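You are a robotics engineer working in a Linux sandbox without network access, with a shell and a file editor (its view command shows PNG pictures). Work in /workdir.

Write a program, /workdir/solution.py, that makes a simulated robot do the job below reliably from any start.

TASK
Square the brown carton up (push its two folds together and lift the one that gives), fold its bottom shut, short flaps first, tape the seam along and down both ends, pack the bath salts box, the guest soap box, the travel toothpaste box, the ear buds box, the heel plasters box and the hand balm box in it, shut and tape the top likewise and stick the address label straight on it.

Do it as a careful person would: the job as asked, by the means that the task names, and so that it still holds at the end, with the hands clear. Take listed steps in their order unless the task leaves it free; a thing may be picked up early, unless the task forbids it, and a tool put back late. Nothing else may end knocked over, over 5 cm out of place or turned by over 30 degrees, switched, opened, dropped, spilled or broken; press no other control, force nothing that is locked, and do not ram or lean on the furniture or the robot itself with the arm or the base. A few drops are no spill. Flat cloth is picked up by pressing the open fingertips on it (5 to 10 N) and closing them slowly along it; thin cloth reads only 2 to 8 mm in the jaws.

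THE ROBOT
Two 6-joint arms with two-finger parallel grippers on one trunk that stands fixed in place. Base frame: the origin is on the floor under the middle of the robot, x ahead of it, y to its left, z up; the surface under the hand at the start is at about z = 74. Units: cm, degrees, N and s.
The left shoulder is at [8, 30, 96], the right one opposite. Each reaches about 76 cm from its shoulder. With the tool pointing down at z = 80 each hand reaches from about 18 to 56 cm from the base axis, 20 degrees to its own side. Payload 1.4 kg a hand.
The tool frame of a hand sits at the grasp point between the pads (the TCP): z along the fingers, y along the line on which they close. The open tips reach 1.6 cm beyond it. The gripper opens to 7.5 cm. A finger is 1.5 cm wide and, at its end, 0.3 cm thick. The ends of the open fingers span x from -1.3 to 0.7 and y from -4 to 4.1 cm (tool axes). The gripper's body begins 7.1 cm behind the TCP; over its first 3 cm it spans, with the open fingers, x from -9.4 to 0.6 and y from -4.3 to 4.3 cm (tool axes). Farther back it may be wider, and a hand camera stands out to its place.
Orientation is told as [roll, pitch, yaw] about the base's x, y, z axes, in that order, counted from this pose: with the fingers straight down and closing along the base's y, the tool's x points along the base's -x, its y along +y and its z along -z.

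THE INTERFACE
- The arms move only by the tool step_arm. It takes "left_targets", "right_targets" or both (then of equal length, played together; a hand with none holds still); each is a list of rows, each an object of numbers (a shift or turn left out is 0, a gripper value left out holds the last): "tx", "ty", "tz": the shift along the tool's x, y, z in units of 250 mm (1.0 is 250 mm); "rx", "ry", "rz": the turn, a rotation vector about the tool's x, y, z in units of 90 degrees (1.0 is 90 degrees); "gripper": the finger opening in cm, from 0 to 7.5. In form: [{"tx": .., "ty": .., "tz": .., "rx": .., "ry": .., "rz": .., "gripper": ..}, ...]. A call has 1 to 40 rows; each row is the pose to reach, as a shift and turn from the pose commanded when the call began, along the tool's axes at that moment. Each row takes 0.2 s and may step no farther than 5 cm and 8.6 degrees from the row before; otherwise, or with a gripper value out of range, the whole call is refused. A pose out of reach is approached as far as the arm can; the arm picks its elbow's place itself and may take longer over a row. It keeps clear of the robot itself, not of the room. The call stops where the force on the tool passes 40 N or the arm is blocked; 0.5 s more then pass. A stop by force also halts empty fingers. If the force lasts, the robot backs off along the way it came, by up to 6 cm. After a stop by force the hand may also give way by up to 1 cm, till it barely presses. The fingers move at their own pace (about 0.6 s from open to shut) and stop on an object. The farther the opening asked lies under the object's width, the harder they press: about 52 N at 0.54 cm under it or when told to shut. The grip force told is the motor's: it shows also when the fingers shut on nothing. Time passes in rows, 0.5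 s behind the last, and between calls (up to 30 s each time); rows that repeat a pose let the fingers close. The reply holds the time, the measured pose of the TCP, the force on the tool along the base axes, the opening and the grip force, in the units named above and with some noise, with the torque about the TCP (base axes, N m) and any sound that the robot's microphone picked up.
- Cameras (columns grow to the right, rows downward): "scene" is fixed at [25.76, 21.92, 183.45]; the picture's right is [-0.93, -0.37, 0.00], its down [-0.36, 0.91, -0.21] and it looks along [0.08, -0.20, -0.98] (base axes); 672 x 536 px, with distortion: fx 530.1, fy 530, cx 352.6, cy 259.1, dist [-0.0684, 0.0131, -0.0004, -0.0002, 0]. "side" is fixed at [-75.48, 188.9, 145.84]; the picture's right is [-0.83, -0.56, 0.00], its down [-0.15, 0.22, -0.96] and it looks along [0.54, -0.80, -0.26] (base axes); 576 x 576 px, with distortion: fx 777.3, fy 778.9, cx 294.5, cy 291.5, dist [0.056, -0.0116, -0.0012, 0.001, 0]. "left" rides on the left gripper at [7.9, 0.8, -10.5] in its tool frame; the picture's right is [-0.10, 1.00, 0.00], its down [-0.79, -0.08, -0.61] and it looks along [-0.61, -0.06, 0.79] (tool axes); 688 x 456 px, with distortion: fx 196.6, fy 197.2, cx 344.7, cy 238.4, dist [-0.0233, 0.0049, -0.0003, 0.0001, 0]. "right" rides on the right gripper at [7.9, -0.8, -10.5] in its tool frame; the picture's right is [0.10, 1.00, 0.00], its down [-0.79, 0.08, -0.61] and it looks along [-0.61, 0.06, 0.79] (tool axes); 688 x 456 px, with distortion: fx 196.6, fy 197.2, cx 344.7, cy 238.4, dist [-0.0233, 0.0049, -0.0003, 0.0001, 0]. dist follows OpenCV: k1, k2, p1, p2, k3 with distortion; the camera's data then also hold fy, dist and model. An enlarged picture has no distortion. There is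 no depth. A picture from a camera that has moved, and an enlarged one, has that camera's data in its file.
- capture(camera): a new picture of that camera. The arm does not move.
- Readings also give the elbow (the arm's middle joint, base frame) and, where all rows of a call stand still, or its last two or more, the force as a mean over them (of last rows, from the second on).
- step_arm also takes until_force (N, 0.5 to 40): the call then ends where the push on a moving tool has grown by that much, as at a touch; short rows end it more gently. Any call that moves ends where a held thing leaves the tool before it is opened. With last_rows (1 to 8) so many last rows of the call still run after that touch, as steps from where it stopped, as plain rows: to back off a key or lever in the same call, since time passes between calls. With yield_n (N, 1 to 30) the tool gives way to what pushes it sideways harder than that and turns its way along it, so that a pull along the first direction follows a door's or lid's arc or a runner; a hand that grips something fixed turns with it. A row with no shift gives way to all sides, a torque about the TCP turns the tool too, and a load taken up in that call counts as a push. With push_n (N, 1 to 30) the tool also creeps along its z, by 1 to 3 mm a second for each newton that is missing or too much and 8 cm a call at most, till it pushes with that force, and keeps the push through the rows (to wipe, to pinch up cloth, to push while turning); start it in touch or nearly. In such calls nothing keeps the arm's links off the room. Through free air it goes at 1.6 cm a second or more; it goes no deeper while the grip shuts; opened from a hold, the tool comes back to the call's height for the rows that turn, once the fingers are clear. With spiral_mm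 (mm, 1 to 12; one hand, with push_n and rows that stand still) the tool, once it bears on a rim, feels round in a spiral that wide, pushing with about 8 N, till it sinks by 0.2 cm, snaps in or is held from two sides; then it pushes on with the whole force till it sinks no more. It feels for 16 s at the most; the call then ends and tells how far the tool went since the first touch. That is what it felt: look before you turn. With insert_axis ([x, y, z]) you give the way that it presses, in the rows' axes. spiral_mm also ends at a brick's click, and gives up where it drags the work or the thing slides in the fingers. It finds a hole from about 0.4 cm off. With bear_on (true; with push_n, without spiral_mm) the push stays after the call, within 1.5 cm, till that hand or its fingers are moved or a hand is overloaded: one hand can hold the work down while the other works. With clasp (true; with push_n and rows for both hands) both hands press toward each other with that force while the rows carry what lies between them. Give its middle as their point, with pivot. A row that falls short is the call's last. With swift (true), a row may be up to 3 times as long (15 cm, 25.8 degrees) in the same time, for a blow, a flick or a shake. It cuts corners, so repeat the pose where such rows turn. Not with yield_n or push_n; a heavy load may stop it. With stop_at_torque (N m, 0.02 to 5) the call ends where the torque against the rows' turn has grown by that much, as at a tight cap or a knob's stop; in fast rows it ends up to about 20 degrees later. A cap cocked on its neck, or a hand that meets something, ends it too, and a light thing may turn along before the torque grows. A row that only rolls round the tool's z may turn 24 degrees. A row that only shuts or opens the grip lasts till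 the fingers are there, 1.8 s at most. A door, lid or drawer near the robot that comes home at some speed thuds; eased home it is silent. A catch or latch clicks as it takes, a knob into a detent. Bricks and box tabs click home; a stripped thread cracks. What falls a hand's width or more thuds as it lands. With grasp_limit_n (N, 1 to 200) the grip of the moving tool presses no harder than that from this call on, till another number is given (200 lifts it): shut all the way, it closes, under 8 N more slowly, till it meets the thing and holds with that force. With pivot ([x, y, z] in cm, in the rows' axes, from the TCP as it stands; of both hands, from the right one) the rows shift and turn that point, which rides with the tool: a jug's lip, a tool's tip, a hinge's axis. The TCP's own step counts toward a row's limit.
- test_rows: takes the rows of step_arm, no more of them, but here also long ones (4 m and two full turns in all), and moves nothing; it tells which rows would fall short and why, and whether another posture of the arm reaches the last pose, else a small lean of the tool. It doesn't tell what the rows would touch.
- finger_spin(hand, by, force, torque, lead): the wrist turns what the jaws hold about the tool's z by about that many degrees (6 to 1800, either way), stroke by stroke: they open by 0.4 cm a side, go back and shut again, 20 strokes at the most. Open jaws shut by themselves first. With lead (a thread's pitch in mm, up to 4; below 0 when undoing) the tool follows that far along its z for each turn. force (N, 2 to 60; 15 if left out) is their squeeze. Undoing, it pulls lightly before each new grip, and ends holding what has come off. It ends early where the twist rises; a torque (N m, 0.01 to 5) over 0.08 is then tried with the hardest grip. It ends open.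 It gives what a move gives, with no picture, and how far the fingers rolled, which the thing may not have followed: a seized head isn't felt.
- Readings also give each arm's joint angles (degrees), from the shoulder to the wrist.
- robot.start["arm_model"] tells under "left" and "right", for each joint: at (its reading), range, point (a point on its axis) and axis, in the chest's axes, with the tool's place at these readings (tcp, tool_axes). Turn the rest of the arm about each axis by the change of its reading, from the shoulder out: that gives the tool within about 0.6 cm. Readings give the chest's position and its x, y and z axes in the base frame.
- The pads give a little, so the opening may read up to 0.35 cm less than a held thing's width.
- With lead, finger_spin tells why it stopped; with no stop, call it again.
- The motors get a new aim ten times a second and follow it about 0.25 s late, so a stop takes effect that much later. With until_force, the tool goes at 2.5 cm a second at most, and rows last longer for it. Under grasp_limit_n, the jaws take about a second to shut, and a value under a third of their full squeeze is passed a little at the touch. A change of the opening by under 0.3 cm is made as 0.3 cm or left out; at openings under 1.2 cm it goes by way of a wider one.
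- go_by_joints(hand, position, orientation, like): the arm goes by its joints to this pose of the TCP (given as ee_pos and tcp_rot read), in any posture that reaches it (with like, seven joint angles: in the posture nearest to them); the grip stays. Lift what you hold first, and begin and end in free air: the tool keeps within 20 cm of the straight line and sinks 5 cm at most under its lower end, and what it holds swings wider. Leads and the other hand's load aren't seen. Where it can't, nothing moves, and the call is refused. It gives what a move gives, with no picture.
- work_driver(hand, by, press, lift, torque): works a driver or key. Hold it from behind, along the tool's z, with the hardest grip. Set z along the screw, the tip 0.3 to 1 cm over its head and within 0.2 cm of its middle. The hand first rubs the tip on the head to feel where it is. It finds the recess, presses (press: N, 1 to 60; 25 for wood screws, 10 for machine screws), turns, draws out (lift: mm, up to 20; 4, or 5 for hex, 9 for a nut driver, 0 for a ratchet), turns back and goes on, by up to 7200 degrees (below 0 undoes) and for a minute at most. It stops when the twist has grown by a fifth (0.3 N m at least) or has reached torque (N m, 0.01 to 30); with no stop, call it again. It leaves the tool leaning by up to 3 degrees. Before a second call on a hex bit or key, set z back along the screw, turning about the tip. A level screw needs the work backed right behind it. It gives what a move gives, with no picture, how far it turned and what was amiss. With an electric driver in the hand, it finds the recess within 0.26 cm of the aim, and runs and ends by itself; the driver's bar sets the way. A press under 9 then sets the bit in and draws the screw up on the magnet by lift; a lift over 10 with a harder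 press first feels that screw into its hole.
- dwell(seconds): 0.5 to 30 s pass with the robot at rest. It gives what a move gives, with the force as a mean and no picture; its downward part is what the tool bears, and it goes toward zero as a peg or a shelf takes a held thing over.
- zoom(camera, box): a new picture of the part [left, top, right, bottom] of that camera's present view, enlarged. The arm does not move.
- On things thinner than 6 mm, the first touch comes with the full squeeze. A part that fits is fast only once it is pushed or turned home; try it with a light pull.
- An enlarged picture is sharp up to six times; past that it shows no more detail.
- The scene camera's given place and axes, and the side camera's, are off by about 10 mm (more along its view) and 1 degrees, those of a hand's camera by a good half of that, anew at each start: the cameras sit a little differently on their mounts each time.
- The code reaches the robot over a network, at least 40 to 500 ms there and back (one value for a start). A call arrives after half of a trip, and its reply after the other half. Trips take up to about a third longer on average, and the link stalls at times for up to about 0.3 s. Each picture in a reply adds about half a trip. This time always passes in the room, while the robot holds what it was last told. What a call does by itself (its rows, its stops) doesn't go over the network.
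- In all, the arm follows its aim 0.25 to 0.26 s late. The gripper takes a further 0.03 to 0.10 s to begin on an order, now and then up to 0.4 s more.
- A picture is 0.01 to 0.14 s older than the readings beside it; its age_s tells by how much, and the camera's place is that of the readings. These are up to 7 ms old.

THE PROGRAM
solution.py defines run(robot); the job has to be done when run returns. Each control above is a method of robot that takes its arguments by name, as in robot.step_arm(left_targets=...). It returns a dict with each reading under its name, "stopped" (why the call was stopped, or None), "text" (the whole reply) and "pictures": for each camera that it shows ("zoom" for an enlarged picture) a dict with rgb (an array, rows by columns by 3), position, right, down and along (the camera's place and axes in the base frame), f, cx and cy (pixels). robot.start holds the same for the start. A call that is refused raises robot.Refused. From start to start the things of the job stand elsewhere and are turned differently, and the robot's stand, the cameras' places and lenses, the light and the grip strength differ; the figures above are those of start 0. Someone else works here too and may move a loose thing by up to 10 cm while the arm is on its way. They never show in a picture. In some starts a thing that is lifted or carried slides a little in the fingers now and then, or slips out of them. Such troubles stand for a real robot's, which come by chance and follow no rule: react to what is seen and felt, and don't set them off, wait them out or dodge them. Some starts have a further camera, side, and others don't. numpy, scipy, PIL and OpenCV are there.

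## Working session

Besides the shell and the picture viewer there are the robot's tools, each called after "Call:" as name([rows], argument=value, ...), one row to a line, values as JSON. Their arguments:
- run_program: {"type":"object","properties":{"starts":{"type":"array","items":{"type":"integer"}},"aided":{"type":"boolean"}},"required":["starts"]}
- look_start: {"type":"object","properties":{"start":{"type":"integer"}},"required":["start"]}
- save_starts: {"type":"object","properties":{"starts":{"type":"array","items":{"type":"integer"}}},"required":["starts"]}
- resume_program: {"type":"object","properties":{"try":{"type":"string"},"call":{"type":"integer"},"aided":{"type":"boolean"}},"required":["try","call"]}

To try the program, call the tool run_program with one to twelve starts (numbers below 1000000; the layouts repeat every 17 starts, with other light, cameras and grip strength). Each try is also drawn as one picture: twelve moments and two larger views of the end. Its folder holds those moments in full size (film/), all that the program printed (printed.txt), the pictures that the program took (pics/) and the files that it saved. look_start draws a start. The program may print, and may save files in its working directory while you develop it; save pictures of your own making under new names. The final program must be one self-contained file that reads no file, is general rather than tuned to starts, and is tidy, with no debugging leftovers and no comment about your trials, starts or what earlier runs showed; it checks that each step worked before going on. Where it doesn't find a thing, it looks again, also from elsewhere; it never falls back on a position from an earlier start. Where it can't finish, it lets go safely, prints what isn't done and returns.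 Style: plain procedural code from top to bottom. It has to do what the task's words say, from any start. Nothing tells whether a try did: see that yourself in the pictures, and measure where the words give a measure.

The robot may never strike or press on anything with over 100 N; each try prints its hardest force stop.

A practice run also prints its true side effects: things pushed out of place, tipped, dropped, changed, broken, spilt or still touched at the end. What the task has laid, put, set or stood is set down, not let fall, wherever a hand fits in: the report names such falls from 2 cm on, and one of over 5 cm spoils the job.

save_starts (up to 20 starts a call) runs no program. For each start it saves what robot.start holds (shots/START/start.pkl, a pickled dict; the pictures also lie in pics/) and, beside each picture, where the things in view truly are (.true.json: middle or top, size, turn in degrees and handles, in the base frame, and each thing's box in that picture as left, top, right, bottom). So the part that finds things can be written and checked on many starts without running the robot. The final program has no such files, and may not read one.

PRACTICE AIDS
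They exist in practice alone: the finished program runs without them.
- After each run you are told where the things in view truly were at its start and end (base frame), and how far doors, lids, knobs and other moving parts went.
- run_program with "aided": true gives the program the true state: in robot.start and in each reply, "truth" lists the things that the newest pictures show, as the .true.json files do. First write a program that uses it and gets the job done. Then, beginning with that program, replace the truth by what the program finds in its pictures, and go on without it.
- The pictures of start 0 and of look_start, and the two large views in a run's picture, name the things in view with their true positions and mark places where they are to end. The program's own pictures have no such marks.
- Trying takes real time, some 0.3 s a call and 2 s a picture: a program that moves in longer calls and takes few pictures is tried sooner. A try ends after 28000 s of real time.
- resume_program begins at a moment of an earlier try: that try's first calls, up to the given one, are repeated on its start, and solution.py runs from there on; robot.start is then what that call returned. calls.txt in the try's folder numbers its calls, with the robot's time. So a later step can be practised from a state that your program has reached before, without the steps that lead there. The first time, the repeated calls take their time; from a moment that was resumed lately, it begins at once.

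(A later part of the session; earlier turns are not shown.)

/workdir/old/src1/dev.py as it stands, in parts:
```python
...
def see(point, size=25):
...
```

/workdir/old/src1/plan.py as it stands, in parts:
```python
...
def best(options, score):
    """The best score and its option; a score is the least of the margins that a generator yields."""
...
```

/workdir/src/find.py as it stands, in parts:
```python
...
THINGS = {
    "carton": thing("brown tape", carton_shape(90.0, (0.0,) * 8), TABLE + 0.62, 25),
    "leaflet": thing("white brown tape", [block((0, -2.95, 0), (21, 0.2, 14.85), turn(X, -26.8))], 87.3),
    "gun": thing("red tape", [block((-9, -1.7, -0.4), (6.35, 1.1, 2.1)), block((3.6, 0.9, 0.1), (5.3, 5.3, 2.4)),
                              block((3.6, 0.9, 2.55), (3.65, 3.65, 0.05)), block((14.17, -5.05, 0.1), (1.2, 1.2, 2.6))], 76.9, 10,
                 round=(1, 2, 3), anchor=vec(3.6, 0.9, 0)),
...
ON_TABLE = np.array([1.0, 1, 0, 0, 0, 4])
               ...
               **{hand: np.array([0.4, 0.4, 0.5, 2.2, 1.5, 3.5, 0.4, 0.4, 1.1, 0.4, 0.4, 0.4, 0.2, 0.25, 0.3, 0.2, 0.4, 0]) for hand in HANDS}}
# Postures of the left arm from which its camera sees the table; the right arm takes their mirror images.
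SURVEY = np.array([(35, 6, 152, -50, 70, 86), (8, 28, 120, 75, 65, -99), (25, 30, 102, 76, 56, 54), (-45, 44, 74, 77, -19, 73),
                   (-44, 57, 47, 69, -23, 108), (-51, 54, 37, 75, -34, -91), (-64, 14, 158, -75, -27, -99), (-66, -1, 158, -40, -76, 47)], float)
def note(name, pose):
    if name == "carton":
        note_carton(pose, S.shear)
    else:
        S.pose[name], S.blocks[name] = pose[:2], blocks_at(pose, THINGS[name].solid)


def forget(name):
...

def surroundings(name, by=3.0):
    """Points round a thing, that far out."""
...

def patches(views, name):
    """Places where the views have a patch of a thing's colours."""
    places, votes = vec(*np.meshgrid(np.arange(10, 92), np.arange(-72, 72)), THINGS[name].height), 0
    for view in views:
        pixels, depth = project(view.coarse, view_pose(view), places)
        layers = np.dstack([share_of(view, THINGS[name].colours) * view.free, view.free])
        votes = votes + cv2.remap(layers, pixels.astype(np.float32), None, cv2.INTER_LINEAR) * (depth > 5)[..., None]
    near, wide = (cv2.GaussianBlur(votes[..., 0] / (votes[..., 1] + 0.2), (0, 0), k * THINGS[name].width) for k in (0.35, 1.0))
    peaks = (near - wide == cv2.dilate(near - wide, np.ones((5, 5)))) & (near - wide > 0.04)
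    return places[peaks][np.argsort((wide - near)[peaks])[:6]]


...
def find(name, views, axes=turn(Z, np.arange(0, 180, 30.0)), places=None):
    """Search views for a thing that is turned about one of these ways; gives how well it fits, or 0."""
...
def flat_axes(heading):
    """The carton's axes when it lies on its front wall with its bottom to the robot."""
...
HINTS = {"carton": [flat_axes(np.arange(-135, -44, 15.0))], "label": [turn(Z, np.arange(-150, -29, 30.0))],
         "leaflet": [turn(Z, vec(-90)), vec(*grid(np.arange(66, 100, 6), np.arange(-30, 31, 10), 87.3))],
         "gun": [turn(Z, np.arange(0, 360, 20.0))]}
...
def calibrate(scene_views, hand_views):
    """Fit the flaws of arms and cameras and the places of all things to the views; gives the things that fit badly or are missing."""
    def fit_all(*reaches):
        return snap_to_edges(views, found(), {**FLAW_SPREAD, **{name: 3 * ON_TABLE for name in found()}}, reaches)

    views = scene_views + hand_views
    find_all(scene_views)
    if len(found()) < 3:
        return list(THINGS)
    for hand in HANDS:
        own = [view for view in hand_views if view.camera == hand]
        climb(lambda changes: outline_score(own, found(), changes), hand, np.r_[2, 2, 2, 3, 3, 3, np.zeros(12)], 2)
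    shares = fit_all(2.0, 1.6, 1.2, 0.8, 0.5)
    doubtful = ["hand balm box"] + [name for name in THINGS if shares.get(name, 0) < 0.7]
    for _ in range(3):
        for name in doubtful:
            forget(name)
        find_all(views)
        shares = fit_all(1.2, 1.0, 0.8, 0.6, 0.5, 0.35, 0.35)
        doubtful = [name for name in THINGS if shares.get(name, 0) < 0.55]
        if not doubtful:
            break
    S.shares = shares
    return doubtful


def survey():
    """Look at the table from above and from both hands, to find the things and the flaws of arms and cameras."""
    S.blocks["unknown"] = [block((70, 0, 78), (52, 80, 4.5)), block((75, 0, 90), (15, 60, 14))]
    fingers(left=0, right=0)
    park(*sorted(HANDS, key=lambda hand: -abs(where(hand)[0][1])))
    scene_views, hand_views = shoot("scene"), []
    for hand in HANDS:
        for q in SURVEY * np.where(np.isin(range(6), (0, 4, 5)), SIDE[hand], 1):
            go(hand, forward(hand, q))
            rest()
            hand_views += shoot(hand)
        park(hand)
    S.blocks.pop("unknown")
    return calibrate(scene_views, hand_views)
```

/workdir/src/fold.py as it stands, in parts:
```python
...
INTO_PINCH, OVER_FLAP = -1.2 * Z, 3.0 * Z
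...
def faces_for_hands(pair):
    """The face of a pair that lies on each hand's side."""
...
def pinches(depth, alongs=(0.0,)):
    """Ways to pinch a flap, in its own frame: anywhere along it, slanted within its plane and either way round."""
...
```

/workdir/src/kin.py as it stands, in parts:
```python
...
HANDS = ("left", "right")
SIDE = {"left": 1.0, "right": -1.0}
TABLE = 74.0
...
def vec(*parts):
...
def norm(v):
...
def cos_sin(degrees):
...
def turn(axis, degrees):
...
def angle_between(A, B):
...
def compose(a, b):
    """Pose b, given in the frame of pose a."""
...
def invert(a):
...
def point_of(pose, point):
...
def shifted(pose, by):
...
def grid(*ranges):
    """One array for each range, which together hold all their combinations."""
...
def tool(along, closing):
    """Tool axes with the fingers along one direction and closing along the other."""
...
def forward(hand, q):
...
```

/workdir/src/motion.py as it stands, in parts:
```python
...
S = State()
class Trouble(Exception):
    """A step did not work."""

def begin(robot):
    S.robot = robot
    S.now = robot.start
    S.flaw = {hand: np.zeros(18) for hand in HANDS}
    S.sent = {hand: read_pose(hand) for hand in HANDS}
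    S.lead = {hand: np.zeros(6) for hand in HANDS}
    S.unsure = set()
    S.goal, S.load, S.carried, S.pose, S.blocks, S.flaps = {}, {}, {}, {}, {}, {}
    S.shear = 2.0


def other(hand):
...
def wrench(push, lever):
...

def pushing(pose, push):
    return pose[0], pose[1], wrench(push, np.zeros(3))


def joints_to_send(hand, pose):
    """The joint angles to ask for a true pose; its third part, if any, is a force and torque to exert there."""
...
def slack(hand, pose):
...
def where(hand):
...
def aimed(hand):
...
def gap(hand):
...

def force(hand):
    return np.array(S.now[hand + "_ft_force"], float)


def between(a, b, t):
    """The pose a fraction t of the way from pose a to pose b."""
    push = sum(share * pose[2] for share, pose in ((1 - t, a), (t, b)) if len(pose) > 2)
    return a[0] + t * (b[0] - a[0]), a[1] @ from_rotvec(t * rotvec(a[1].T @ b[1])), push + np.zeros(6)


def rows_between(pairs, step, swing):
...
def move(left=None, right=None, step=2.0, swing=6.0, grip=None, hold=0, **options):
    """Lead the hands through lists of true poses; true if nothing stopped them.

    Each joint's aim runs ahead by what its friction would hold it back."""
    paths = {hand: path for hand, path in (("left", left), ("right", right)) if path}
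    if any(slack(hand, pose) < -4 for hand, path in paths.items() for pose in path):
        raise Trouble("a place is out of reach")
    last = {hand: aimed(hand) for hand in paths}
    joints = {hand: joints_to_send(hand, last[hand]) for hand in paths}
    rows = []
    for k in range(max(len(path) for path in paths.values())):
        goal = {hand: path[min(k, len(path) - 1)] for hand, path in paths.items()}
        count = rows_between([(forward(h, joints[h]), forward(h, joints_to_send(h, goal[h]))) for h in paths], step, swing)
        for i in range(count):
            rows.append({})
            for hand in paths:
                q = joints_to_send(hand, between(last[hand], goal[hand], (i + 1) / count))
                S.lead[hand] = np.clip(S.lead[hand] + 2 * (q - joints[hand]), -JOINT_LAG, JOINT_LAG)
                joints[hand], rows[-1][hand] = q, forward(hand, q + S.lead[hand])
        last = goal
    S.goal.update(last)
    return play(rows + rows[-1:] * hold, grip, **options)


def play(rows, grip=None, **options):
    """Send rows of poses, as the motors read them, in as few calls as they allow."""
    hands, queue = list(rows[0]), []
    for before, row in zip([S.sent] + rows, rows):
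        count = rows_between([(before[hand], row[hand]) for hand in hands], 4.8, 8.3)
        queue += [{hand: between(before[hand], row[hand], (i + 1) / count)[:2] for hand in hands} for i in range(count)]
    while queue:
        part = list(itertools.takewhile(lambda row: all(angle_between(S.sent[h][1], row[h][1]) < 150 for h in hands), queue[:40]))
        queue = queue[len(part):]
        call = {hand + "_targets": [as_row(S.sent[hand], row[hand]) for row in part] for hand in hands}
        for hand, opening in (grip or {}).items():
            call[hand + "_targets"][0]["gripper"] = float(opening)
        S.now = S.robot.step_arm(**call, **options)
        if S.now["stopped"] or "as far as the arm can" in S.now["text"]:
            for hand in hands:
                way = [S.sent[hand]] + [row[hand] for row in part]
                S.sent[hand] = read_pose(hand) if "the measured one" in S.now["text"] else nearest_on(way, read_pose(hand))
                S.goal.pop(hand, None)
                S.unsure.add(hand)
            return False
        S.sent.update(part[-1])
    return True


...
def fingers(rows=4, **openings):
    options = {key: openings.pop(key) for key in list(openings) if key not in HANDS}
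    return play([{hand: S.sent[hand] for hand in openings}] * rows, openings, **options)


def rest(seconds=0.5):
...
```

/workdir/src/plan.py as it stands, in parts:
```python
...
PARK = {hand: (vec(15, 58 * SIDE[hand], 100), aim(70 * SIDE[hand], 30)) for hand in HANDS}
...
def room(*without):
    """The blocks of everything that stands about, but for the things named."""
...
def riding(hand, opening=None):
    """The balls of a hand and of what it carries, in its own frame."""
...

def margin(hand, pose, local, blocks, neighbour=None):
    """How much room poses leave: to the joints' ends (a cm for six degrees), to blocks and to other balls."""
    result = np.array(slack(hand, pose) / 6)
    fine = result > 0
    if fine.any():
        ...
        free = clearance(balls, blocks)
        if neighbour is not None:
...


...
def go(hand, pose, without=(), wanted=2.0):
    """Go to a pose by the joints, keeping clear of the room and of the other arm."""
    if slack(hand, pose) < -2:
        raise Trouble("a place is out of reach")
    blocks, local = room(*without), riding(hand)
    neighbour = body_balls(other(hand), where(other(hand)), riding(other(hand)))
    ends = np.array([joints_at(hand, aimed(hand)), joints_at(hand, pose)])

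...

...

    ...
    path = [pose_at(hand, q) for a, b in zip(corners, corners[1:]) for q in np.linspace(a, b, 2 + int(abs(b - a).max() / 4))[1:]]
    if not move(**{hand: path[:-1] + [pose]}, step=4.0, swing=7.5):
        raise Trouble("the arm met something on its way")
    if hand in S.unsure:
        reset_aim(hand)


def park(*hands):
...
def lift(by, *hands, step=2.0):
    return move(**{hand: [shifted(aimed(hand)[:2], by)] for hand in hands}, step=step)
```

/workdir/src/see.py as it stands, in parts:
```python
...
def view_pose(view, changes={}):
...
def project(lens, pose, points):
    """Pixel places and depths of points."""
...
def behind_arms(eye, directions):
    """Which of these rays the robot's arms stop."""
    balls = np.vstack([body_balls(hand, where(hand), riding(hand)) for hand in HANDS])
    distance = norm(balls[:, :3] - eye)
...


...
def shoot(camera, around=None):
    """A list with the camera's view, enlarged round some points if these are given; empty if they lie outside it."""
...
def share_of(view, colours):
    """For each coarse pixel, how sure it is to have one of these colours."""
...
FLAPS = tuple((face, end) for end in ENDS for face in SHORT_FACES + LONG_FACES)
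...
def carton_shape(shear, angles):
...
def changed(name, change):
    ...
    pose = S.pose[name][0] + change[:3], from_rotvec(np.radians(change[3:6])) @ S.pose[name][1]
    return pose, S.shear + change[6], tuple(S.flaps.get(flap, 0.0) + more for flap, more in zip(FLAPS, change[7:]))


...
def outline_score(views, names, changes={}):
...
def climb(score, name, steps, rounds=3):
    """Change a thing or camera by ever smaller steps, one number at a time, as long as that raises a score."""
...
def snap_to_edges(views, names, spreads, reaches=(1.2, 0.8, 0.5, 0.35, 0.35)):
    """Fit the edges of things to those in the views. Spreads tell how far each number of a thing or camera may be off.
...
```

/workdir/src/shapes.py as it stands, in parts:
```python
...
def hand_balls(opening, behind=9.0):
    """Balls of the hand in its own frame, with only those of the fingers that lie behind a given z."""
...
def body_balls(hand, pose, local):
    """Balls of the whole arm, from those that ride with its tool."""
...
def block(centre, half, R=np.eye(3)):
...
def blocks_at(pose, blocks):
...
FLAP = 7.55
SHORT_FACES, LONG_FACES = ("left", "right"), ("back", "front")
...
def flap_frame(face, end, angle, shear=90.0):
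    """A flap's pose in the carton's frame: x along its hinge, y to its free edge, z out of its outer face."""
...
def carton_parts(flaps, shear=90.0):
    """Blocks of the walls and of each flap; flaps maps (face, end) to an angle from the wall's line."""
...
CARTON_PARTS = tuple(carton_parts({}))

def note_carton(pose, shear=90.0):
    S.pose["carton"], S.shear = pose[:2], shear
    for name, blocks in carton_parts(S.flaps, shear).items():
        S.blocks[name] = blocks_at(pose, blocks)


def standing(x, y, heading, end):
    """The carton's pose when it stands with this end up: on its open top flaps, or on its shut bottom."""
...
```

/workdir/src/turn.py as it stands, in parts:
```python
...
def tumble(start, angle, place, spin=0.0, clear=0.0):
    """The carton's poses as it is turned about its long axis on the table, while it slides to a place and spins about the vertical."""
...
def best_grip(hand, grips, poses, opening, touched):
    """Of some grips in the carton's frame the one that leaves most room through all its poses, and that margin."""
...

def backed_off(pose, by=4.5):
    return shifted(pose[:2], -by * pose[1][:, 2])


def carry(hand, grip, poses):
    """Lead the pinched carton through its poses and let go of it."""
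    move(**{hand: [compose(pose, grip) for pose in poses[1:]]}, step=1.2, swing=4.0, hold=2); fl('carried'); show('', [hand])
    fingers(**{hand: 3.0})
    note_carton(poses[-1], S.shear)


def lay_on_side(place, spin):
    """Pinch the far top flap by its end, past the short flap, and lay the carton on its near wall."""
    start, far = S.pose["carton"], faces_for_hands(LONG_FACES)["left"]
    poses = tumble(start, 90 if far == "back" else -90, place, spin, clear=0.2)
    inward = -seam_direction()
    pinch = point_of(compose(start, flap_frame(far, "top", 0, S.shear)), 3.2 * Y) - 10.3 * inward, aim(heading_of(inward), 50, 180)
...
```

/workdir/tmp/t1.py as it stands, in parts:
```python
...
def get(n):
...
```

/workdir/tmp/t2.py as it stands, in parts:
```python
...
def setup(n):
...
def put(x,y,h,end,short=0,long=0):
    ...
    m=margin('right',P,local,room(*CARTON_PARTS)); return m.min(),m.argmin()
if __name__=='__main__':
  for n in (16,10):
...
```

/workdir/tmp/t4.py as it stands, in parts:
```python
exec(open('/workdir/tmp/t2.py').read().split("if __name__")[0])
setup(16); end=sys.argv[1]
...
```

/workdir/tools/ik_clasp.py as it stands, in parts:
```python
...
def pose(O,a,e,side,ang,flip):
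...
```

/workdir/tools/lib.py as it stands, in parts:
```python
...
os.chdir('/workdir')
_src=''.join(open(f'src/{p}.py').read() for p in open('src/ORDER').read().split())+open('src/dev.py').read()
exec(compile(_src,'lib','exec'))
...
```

```bash
cd /workdir && cat > tmp/t5.py <<'E'
exec(open('/workdir/tmp/t2.py').read().split("if __name__")[0])
setup(16)
def carry_margin(end,target):
    faces = faces_for_hands(SHORT_FACES); start, grips = S.pose["carton"], pinches(1.3); out=[]
    flaps = lambda hand, t: compose(between(start, target, t), flap_frame(faces[hand], end, 0, S.shear + t * (91 - S.shear)))
    for hand in HANDS:
        own = [one for name, blocks in carton_parts(S.flaps).items() if name != (faces[hand], end) for one in blocks]
        first = compose(flaps(hand, 0), grips)
        margins = np.minimum.reduce([margin(hand, first, hand_balls(5), room((faces[hand], end))), slack(hand, shifted(first, OVER_FLAP - INTO_PINCH)) / 6,
                             margin(hand, compose(flaps(hand, 1), grips), hand_balls(3), room(*CARTON_PARTS) + blocks_at(target, own))])
        out.append(margins.max())
    return np.round(out,1)
for h in (-60,-75,-90,-105):
  for x in (40,44,48):
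    row=[]
    for y in (-15,-8,0):
        S.flaps={}; note_carton((vec(x,y,81.85),flat_axes(h)),88)
        b=[]
        for spin in (0,20,40,60):
            poses=tumble(S.pose['carton'],90,vec(47,-8,0),spin,clear=0.2)
            b.append(best_grip('left',compose(flap_frame('back','bottom',0,88),pinches(1.5,(-4,0,4))),poses,4.0,[('back','bottom')])[1])
        row.append(f"y{y}:"+'/'.join(f'{v:.1f}' for v in b))
    print(h,x,*row, poses[-1][1][2,2].round())
for h in (-90,-75,-65,-55,-45,-35,-25):
    put(47,-8,h,'bottom'); S.shear=80; note_carton(S.pose['carton'],80); print(h,carry_margin('bottom',standing(47,-10,-25,'bottom')),carry_margin('bottom',standing(44,-5,-65,'bottom')),end='; ')
E
python3 tmp/t5.py
```

```text
-60 40 y-15:-9.9/-8.8/-7.3/-6.4 y-8:-10.3/-9.2/-8.2/-7.5 y0:-10.9/-10.0/-9.2/-8.8 1.0
-60 44 y-15:-9.9/-8.7/-7.0/-6.4 y-8:-10.2/-9.0/-7.8/-6.9 y0:-10.6/-9.7/-8.8/-8.3 1.0
-60 48 y-15:-9.9/-8.3/-6.6/-6.4 y-8:-10.0/-8.8/-7.5/-6.4 y0:-10.4/-9.4/-8.4/-7.7 1.0
-75 40 y-15:-10.9/-9.8/-8.6/-7.4 y-8:-11.3/-10.2/-9.3/-8.3 y0:-12.0/-11.0/-10.2/-9.5 1.0
-75 44 y-15:-10.8/-9.7/-8.5/-7.1 y-8:-11.1/-10.1/-9.0/-8.0 y0:-11.7/-10.8/-9.8/-9.1 1.0
-75 48 y-15:-10.6/-9.6/-8.3/-6.7 y-8:-11.0/-9.9/-8.7/-7.6 y0:-11.4/-10.5/-9.5/-8.6 1.0
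-90 40 y-15:-10.9/-10.8/-9.7/-8.6 y-8:-11.7/-11.3/-10.3/-9.4 y0:-13.0/-12.1/-11.3/-10.5 1.0
-90 44 y-15:-10.7/-10.7/-9.6/-8.3 y-8:-11.4/-11.0/-10.1/-9.1 y0:-12.6/-11.8/-10.9/-10.1 1.0
-90 48 y-15:-10.4/-10.5/-9.4/-8.1 y-8:-11.2/-10.9/-9.8/-8.8 y0:-12.2/-11.5/-10.6/-9.7 1.0
-105 40 y-15:-12.4/-11.3/-10.7/-9.7 y-8:-13.3/-12.2/-11.4/-10.5 y0:-14.1/-13.1/-12.4/-11.7 1.0
-105 44 y-15:-12.1/-11.1/-10.5/-9.5 y-8:-12.9/-11.8/-11.1/-10.2 y0:-13.9/-12.8/-11.9/-11.2 1.0
-105 48 y-15:-11.9/-10.8/-10.4/-9.3 y-8:-12.7/-11.4/-10.8/-9.9 y0:-13.6/-12.5/-11.6/-10.8 1.0
-90 [-7.2  3.7] [3.9 4.7]; -75 [-7.2  3.7] [3.9 4.7]; -65 [-7.4  3.7] [3.2 4.7]; -55 [-7.2  3.7] [2.6 4.4]; -45 [-6.3  3.7] [-0.5  4.4]; -35 [-5.8  3.7] [-5.7  3.7]; -25 [-0.8  3.7] [-5.5  3.7]; 
```

```bash
cd /workdir && sed -i "s/tumble(S.pose\['carton'\],90,vec(47,-8,0)/tumble(S.pose['carton'],-90,vec(45,-5,0)/; s/for spin in (0,20,40,60)/for spin in (0,-65-h)/; s/for x in (40,44,48)/for x in (36,40,44,48)/; /^for h in (-90,-75,-65/,\$d" tmp/t5.py && python3 tmp/t5.py
```

```text
-60 36 y-15:-3.6/-3.6 y-8:-3.6/-3.6 y0:-3.6/-3.6 -1.0
-60 40 y-15:-3.6/-3.6 y-8:-3.6/-3.6 y0:-3.6/-3.6 -1.0
-60 44 y-15:-3.6/-3.6 y-8:-3.6/-3.6 y0:-3.6/-3.6 -1.0
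-60 48 y-15:-1.6/-2.3 y-8:-1.9/-2.3 y0:-2.3/-2.5 -1.0
-75 36 y-15:-4.4/-4.4 y-8:-4.4/-4.4 y0:-6.1/-6.1 -1.0
-75 40 y-15:-3.7/-3.6 y-8:-3.8/-3.7 y0:-5.9/-5.9 -1.0
-75 44 y-15:-3.8/-3.7 y-8:-3.9/-3.8 y0:-5.6/-5.6 -1.0
-75 48 y-15:-2.9/-2.9 y-8:-2.9/-2.9 y0:-5.1/-5.1 -1.0
-90 36 y-15:-4.4/-4.4 y-8:-6.4/-5.8 y0:-6.4/-6.4 -1.0
-90 40 y-15:-4.0/-3.9 y-8:-6.3/-5.6 y0:-6.4/-6.4 -1.0
-90 44 y-15:-4.1/-4.0 y-8:-5.8/-5.2 y0:-6.4/-6.4 -1.0
-90 48 y-15:-1.6/-1.6 y-8:-5.2/-3.6 y0:-6.4/-6.4 -1.0
-105 36 y-15:-6.4/-5.6 y-8:-6.4/-6.4 y0:-6.8/-6.8 -1.0
-105 40 y-15:-6.4/-5.3 y-8:-6.4/-6.4 y0:-6.7/-6.7 -1.0
-105 44 y-15:-6.4/-4.1 y-8:-6.4/-6.4 y0:-6.5/-6.5 -1.0
-105 48 y-15:-6.4/-2.3 y-8:-6.4/-6.2 y0:-6.4/-6.4 -1.0
```

```bash
cd /workdir && cat > tmp/t6.py <<'E'
exec(open('/workdir/tmp/t2.py').read().split("if __name__")[0])
setup(16)
def G(face,tilt):
    along, slant, flip = grid((-5,0,5) if face=='back' else (-4,0,4), range(-72, 73, 8), (1, -1))
    c, s = cos_sin(slant); F=flap_frame(face,'bottom',0,88)
    return compose(F,(vec(along, FLAP - 1.5, 0), turn(X,tilt)@tool(vec(s, -c, 0), vec(0, 0, flip))))
cases=[('left','back',0),('left','back',-14),('left','back',14),('right','back',-14),('left','left',0),('right','right',0),('left','right',0),('right','left',0)]
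print(cases)
for h in map(int,sys.argv[1:]):
  for x in (44,48):
    for y in (-15,-5,5):
        S.flaps={}; note_carton((vec(x,y,81.85),flat_axes(h)),88); row=[]
        for hand,face,tilt in cases:
            b=[]
            for spin in (0,-65-h):
                poses=tumble(S.pose['carton'],-90,vec(44,(y-5)/2,0),spin,clear=0.2)
                b.append(best_grip(hand,G(face,tilt),poses,4.0,[(face,'bottom')])[1])
            row.append('/'.join(f'{v:.1f}' if v>-1 else '-' for v in b))
        print(h,x,y,' '.join(f'{r:8}' for r in row))
E
export OMP_NUM_THREADS=1 OPENBLAS_NUM_THREADS=1; python3 tmp/t6.py -60 -75 > tmp/o1.txt & python3 tmp/t6.py -90 -105; wait; tail -n +2 tmp/o1.txt
```

```text
[('left', 'back', 0), ('left', 'back', -14), ('left', 'back', 14), ('right', 'back', -14), ('left', 'left', 0), ('right', 'right', 0), ('left', 'right', 0), ('right', 'left', 0)]
-90 44 -15 -/-      -/-      -0.7/0.0 -/-      -/-      -/-      -/-      -/-     
-90 44 -5 -/-      -/-      -/-0.1   -/-      -/-      -/-      -/-      -/-     
-90 44 5 -/-      -/-      -/-      -/-      -/-      -/-      -/-      -/-     
-90 48 -15 -0.6/-0.6 -/-      1.0/1.0  -/-      -/-      -/-      -/-      -/-     
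-90 48 -5 -/-      -/-      -0.2/0.7 -/-      -/-      -/-      -/-      -/-     
-90 48 5 -/-      -/-      -/-0.5   -/-      -/-      -/-      -/-      -/-     
-105 44 -15 -/-1.0   -/-      -/0.8    -/-      -/-      -/-      -/-      -/-     
-105 44 -5 -/-      -/-      -/-0.6   -/-      -/-      -/-      -/-      -/-     
-105 44 5 -/-      -/-      -/-      -/-      -/-      -/-      -/-      -/-     
-105 48 -15 -/-0.6   -/-      -/1.7    -/-      -/-      -/-      -/-      -/-     
-105 48 -5 -/-      -/-      -/0.8    -/-      -/-      -/-      -/-      -/-     
-105 48 5 -/-      -/-      -/1.2    -/-      -/-      -/-      -/-      -/-     
-60 44 -15 -/-      -/-      0.3/0.3  -/-      -/-      -/-      -/-      -/-     
-60 44 -5 -/-      -/-      0.3/0.1  -/-      -/-      -/-      -/-      -/-     
-60 44 5 -/-      -/-      0.2/0.0  -/-      -/-      -/-      -/-      -/-     
-60 48 -15 -0.6/-0.6 -0.3/-0.3 1.0/1.0  -/-      -/-      -/-      -/-      -/-     
-60 48 -5 -0.6/-0.6 -0.9/-0.9 1.2/1.0  -/-      -/-      -/-      -/-      -/-     
-60 48 5 -/-      -/-      1.2/1.2  -/-      -/-      -/-      -/-      -/-     
-75 44 -15 -/-      -/-      -0.2/0.2 -/-      -/-      -/-      -/-      -/-     
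-75 44 -5 -/-      -/-      -0.3/0.0 -/-      -/-      -/-      -/-      -/-     
-75 44 5 -/-      -/-      -0.4/-0.1 -/-      -/-      -/-      -/-      -/-     
-75 48 -15 -0.6/-0.6 -0.3/-0.3 0.4/0.8  -/-      -/-      -/-      -/-      -/-     
-75 48 -5 -/-      -/-      0.0/0.6  -/-      -/-      -/-      -/-      -/-     
-75 48 5 -/-      -/-      0.3/0.5  -/-      -/-      -/-      -/-      -/-     
```

```bash
cd /workdir && sed -i "s/^cases=.*/cases=[('left','back',t) for t in (14,20,26)]/; s/for x in (44,48)/for x in (46,48,50)/; s/for y in (-15,-5,5)/for y in (-14,-7,0)/; s/for spin in (0,-65-h)/for spin in (-65-h,-45-h)/; s/vec(44,(y-5)\/2,0)/vec(44,-5,0)/" tmp/t6.py; export OMP_NUM_THREADS=1 OPENBLAS_NUM_THREADS=1; python3 tmp/t6.py -80 -90 > tmp/o1.txt & python3 tmp/t6.py -100; wait; tail -n +2 tmp/o1.txt
```

```text
[('left', 'back', 14), ('left', 'back', 20), ('left', 'back', 26)]
-100 46 -14 0.9/0.9  2.5/2.5  2.9/3.8 
-100 46 -7 0.3/0.8  2.4/2.4  2.9/2.9 
-100 46 0 -0.6/0.4 1.0/1.3  2.3/2.3 
-100 48 -14 1.4/1.6  3.1/3.1  2.9/4.2 
-100 48 -7 0.7/1.4  2.7/2.7  2.9/2.9 
-100 48 0 -0.6/0.7 1.6/1.6  2.5/2.5 
-100 50 -14 2.1/2.1  3.4/2.8  4.7/5.1 
-100 50 -7 1.0/1.8  2.7/2.7  2.9/2.9 
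-100 50 0 0.7/1.0  2.2/2.2  2.8/2.8 
-80 46 -14 0.1/0.5  1.6/2.0  2.8/2.7 
-80 46 -7 -0.0/0.4 1.5/1.9  2.7/2.7 
-80 46 0 -0.1/0.3 1.4/1.8  2.8/2.8 
-80 48 -14 0.9/0.9  2.4/2.4  3.4/3.4 
-80 48 -7 0.6/0.7  2.3/2.3  2.9/2.9 
-80 48 0 0.4/1.1  2.2/2.2  2.7/2.7 
-80 50 -14 1.5/1.8  2.8/2.8  4.5/4.5 
-80 50 -7 1.1/1.5  2.6/2.6  2.9/2.9 
-80 50 0 0.8/1.6  2.6/2.6  2.9/2.9 
-90 46 -14 0.5/0.5  1.9/1.9  2.9/3.3 
-90 46 -7 0.3/0.3  1.8/1.8  2.9/2.9 
-90 46 0 -0.6/0.2 1.5/1.8  1.8/2.5 
-90 48 -14 1.0/1.1  2.6/2.6  4.4/4.4 
-90 48 -7 0.8/0.9  2.5/2.5  2.9/2.9 
-90 48 0 -0.3/0.9 1.9/2.5  2.3/2.9 
-90 50 -14 1.6/1.8  3.0/2.7  4.7/5.0 
-90 50 -7 1.0/1.7  2.6/2.6  2.9/2.9 
-90 50 0 0.0/1.4  2.3/2.9  2.6/2.6 
```

```bash
cd /workdir && mkdir -p old/src2 && cp src/* old/src2/ && python3 - <<'E'
import re
# ---------------- motion: stops raise
s=open('src/motion.py').read()
s=s.replace('''    """Lead the hands through lists of true poses; true if nothing stopped them.
''','''    """Lead the hands through lists of true poses.
''')
s=s.replace("    return play(rows + rows[-1:] * hold, grip, **options)","    play(rows + rows[-1:] * hold, grip, **options)")
s=s.replace('''            return False
        S.sent.update(part[-1])
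    return True
''','''            raise Trouble("a move was stopped")
        S.sent.update(part[-1])
''')
s=s.replace("    return play([{hand: S.sent[hand] for hand in openings}] * rows, openings, **options)","    play([{hand: S.sent[hand] for hand in openings}] * rows, openings, **options)")
s=s.replace('''def begin(robot):''','''def require(condition, complaint):
    if not condition:
        raise Trouble(complaint)


def begin(robot):''')
s=s.replace('''    if any(slack(hand, pose) < -4 for hand, path in paths.items() for pose in path):
        raise Trouble("a place is out of reach")
''','''    require(all(slack(hand, pose) > -4 for hand, path in paths.items() for pose in path), "a place is out of reach")
''')
s=s.replace('''def pushing(pose, push):
    return pose[0], pose[1], wrench(push, np.zeros(3))


''','')
s=s.replace('''def force(hand):
    return np.array(S.now[hand + "_ft_force"], float)


''','')
s=s.replace("S.goal, S.load, S.carried, S.pose, S.blocks, S.flaps = {}, {}, {}, {}, {}, {}","S.goal, S.load, S.carried, S.grip, S.pose, S.blocks, S.flaps = {}, {}, {}, {}, {}, {}, {}")
open('src/motion.py','w').write(s)

s=open('src/plan.py').read()
s=s.replace('''    if slack(hand, pose) < -2:
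        raise Trouble("a place is out of reach")
''','''    require(slack(hand, pose) > -2, "a place is out of reach")
''')
s=s.replace('''    if not move(**{hand: path[:-1] + [pose]}, step=4.0, swing=7.5):
        raise Trouble("the arm met something on its way")
''','''    move(**{hand: path[:-1] + [pose]}, step=4.0, swing=7.5)
''')
s=s.replace("    return move(**{hand: [shifted(aimed(hand)[:2], by)] for hand in hands}, step=step)","    move(**{hand: [shifted(aimed(hand)[:2], by)] for hand in hands}, step=step)")
s=s.replace('''    neighbour = body_balls(other(hand), where(other(hand)), riding(other(hand)))
    ends''','''    neighbour = arm_now(other(hand))
    ends''')
s=s.replace('''def margin(hand, pose''','''def arm_now(hand):
    return body_balls(hand, where(hand), riding(hand))


def margin(hand, pose''')
s+='''

def backed_off(pose, by=4.5):
    return pose[0] - by * pose[1][..., 2], pose[1]


def first_good(options, judge, enough=1.5):
    """The first option whose margin is enough, or else the one with the best."""
    judged = []
    for option in options:
        judged.append((judge(option), option))
        if judged[-1][0] >= enough:
            break
    dbg('first_good', len(judged), max(one[0] for one in judged))
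    return max(judged, key=lambda one: one[0])[1]
'''
open('src/plan.py','w').write(s)

s=open('src/shapes.py').read()
s=s.replace('''def note_carton(pose, shear=90.0):
    S.pose["carton"], S.shear = pose[:2], shear
    for name, blocks in carton_parts(S.flaps, shear).items():
        S.blocks[name] = blocks_at(pose, blocks)
''','''def note_carton(pose, shear=None):
    S.pose["carton"], S.shear = pose[:2], shear or S.shear
    for name, blocks in carton_parts(S.flaps, S.shear).items():
        S.blocks[name] = blocks_at(pose, blocks)


def supposing(pose, judge, flaps={}):
    """What a function gives if the carton stands square at this pose, with some flaps at other angles."""
    before = S.flaps, S.pose["carton"], S.shear
    S.flaps = {**S.flaps, **flaps}
    note_carton(pose, 90.0)
    result = judge()
    S.flaps = before[0]
    note_carton(*before[1:])
    return result


def on_table(pose, blocks):
    """The pose at the height where these blocks of it rest on the table."""
    places, axes, halves = map(np.array, zip(*blocks))
    return shifted(pose, (TABLE - (point_of(pose, places)[:, 2] - (abs(pose[1][2] @ axes) * halves).sum(1)).min()) * Z)
''')
open('src/shapes.py','w').write(s)

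s=open('src/see.py').read()
s=s.replace("body_balls(hand, where(hand), riding(hand)) for hand in HANDS])","body_balls(hand, where(hand), hand_balls(gap(hand))) for hand in HANDS])")
s=s.replace('''    return pose, S.shear + change[6], tuple(S.flaps.get(flap, 0.0) + more for flap, more in zip(FLAPS, change[7:]))
''','''    folds = S.shear + change[6], tuple(S.flaps.get(flap, 0.0) + more for flap, more in zip(FLAPS, change[7:]))
    return (on_table(pose, carton_shape(*folds)) if name == "carton" else pose, *folds)
''')
open('src/see.py','w').write(s)

s=open('src/find.py').read()
s=s.replace("        note_carton(pose, S.shear)\n","        note_carton(pose)\n")
a=s.index('def survey')
s=s[:a]+'''def survey_poses(hand):
    return [forward(hand, q) for q in SURVEY * np.where(np.isin(range(6), (0, 4, 5)), SIDE[hand], 1)]


def table_edges(views):
    """The table's near edge and its left edge, by its colour."""
    places = vec(*np.meshgrid(np.arange(10, 62), np.arange(-45, 64)), TABLE)
    floor, seen = colour_votes(views, places, "floor").transpose(2, 0, 1)
    share = floor / (seen + 0.2)
    near = places[0, share[:90].mean(0) > 0.3, 0].max(initial=15) + 1
    return near, places[share[:, places[0, :, 0] > near + 3].mean(1) > 0.3, 0, 1].min(initial=64) - 1


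def survey():
    """Look at the table from above and from both hands, to find the things and the flaws of arms and cameras."""
    for name in THINGS:
        forget(name)
    S.blocks["unknown"] = UNKNOWN
    fingers(left=0, right=0)
    park(*sorted(HANDS, key=lambda hand: -abs(where(hand)[0][1])))
    scene_views, hand_views = shoot("scene"), []
    for hand in HANDS:
        for pose in survey_poses(hand):
            go(hand, pose)
            rest()
            hand_views += shoot(hand)
        park(hand)
    missing = [name for name in calibrate(scene_views, hand_views) if name not in S.pose]
    require(not missing, "found no " + ", ".join(missing))
    del S.blocks["unknown"]
    S.table, S.home = table_edges(scene_views + hand_views), S.pose["gun"]


def views_of(name):
    """Enlarged views of a thing from all the cameras that face it."""
    return [view for camera in S.wide for view in shoot(camera, surroundings(name))]


def search(name):
    """Find a thing that is not where it was: from here, with the arms out of the way, and then from elsewhere."""
    forget(name)
    views = [view for camera in S.wide for view in shoot(camera)]
    for hand, pose in [(hand, PARK[hand]) for hand in HANDS] + [pair for poses in zip(*map(survey_poses, HANDS)) for pair in zip(HANDS, poses)]:
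        if find(name, views, *HINTS.get(name, ())):
            return
        if margin(hand, pose, riding(hand), room(), arm_now(other(hand))) > 1:
            go(hand, pose)
            views += shoot(hand) + (shoot("scene") if pose is PARK[hand] else [])
    raise Trouble(f"the {name} is nowhere to be seen")


def relocate(name):
    """Look anew at a thing that lies on the table; gives the shift and turn by which it was found off."""
    before = S.pose.get(name) or S.former[name]
    if name not in S.pose or snap_to_edges(views_of(name), [name], {name: ON_TABLE})[name] < 0.55:
        search(name)
    return compose(S.pose[name], invert(before))


def stayed(name):
    """Look at a thing that a hand has come near to; gives the small move of it that was seen."""
    before, hands = S.pose[name], dict(S.sent)
    moved_by = relocate(name)
    same = all(S.sent[hand] is hands[hand] for hand in HANDS)
    require(same and norm(S.pose[name][0] - before[0]) < 1.2 and angle_between(S.pose[name][1], before[1]) < 8, f"the {name} has moved")
    return moved_by


def track(*flaps):
    """Look anew at the carton: its place, its shear and the angles of these flaps."""
    views = views_of("carton")
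    climb(lambda changes: outline_score(views, ["carton"], changes), "carton", np.r_[1.5 * ON_TABLE, 6.0])
    spread = np.r_[2 * ON_TABLE, 8.0, [15.0 * (flap in flaps) for flap in FLAPS]]
    return snap_to_edges(views, ["carton"], {"carton": spread})["carton"]


def look_in_hand(hand, name):
    """Measure how a thing sits in the hand that holds it."""
    S.pose[name] = compose(where(hand), invert(S.grip[hand]))
    share = snap_to_edges(views_of(name), [name], {name: np.array([0.6, 0.6, 0.6, 4, 4, 4])})[name]
    del S.blocks[name]
    if share > 0.5:
        S.grip[hand] = compose(invert(S.pose[name]), where(hand))
    return share
'''
s=s.replace('''def patches(views, name):
    """Places where the views have a patch of a thing's colours."""
    places, votes = vec(*np.meshgrid(np.arange(10, 92), np.arange(-72, 72)), THINGS[name].height), 0
    for view in views:
        pixels, depth = project(view.coarse, view_pose(view), places)
        layers = np.dstack([share_of(view, THINGS[name].colours) * view.free, view.free])
        votes = votes + cv2.remap(layers, pixels.astype(np.float32), None, cv2.INTER_LINEAR) * (depth > 5)[..., None]
''','''def colour_votes(views, places, colours):
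    """For each place of a grid, in how many views it has one of these colours and in how many it is in sight."""
    votes = 0
    for view in views:
        pixels, depth = project(view.coarse, view_pose(view), places)
        layers = np.dstack([share_of(view, colours) * view.free, view.free])
        votes = votes + cv2.remap(layers, pixels.astype(np.float32), None, cv2.INTER_LINEAR) * (depth > 5)[..., None]
    return votes


def patches(views, name):
    """Places where the views have a patch of a thing's colours."""
    places = vec(*np.meshgrid(np.arange(10, 92), np.arange(-72, 72)), THINGS[name].height)
    votes = colour_votes(views, places, THINGS[name].colours)
''')
s=s.replace("# Postures of the left arm","UNKNOWN = [block((70, 0, 78), (52, 80, 4.5)), block((75, 0, 90), (15, 60, 14))]\n# Postures of the left arm")
s=s.replace("    S.shares = shares\n","    dbg(' '.join(f'{k[:2]}{x*100:.0f}' for k, x in shares.items()))\n")
open('src/find.py','w').write(s)
s=open('src/dev.py').read()
s+='''

def force(hand):
    return np.array(S.now[hand + "_ft_force"], float)


def dbg(*a):
    if not getattr(S, 'quiet', 0):
        print(getattr(getattr(S, 'robot', None), 'n', ''), *[round(float(x), 1) if isinstance(x, (float, np.floating)) or isinstance(x, np.ndarray) and x.ndim == 0 else x.round(1) if isinstance(x, np.ndarray) else x for x in a])
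'''
open('src/dev.py','w').write(s)
E
cat > tmp/t7.py <<'E'
exec(open('/workdir/tmp/t1.py').read().split("if __name__")[0])
for n in range(17):
    sc,H,T=get(n); print(n,table_edges(sc+H),end='; ')
E
python3 tmp/t7.py
```

```text
0 (16.0, 63.0); 1 (16.0, 63.0); 2 (16.0, 63.0); 3 (16.0, 63.0); 4 (16.0, 63.0); 5 (16.0, 63.0); 6 (16.0, 63.0); 7 (16.0, 63.0); 8 (16.0, 63.0); 9 (16.0, 63.0); 10 (16.0, 63.0); 11 (16.0, 63.0); 12 (17.0, 63.0); 13 (16.0, 63.0); 14 (16.0, 63.0); 15 (16.0, 63.0); 16 (16.0, 63.0); 
```

```bash
cd /workdir && cat > tmp/t7.py <<'E'
exec(open('/workdir/tmp/t1.py').read().split("if __name__")[0])
for n in (0,1,4,8,10,12,16):
    sc,H,T=get(n); places = vec(*np.meshgrid(np.arange(10, 62), np.arange(-45, 64)), TABLE)
    f,seen=colour_votes(sc+H,places,'table').transpose(2,0,1); sh=f/(seen+0.2)
    print(n,''.join(str(min(9,int(v*10))) for v in sh[:90].mean(0)),''.join(str(min(9,int(v*10))) for v in sh[90:,25:].mean(1)))
E
python3 tmp/t7.py
```

```text
0 3333334445557765555555554444433322222233334444555555 5445555555555555554
1 2233445555566666555556888886544444333333333333333223 3333333344444444444
4 2223333333333334566665543333333333444443333444444444 4444444444444444444
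8 2333334444444444444446788777544444444433333344455443 6666665555421110110
10 3445444566555555554433333334444444444444444445667777 3333222222233333333
12 1111122333344444444456887764334444433333333333333333 7765555555555555556
16 3344455776544433222344444444433333344445555566667788 3333333334444333333
```

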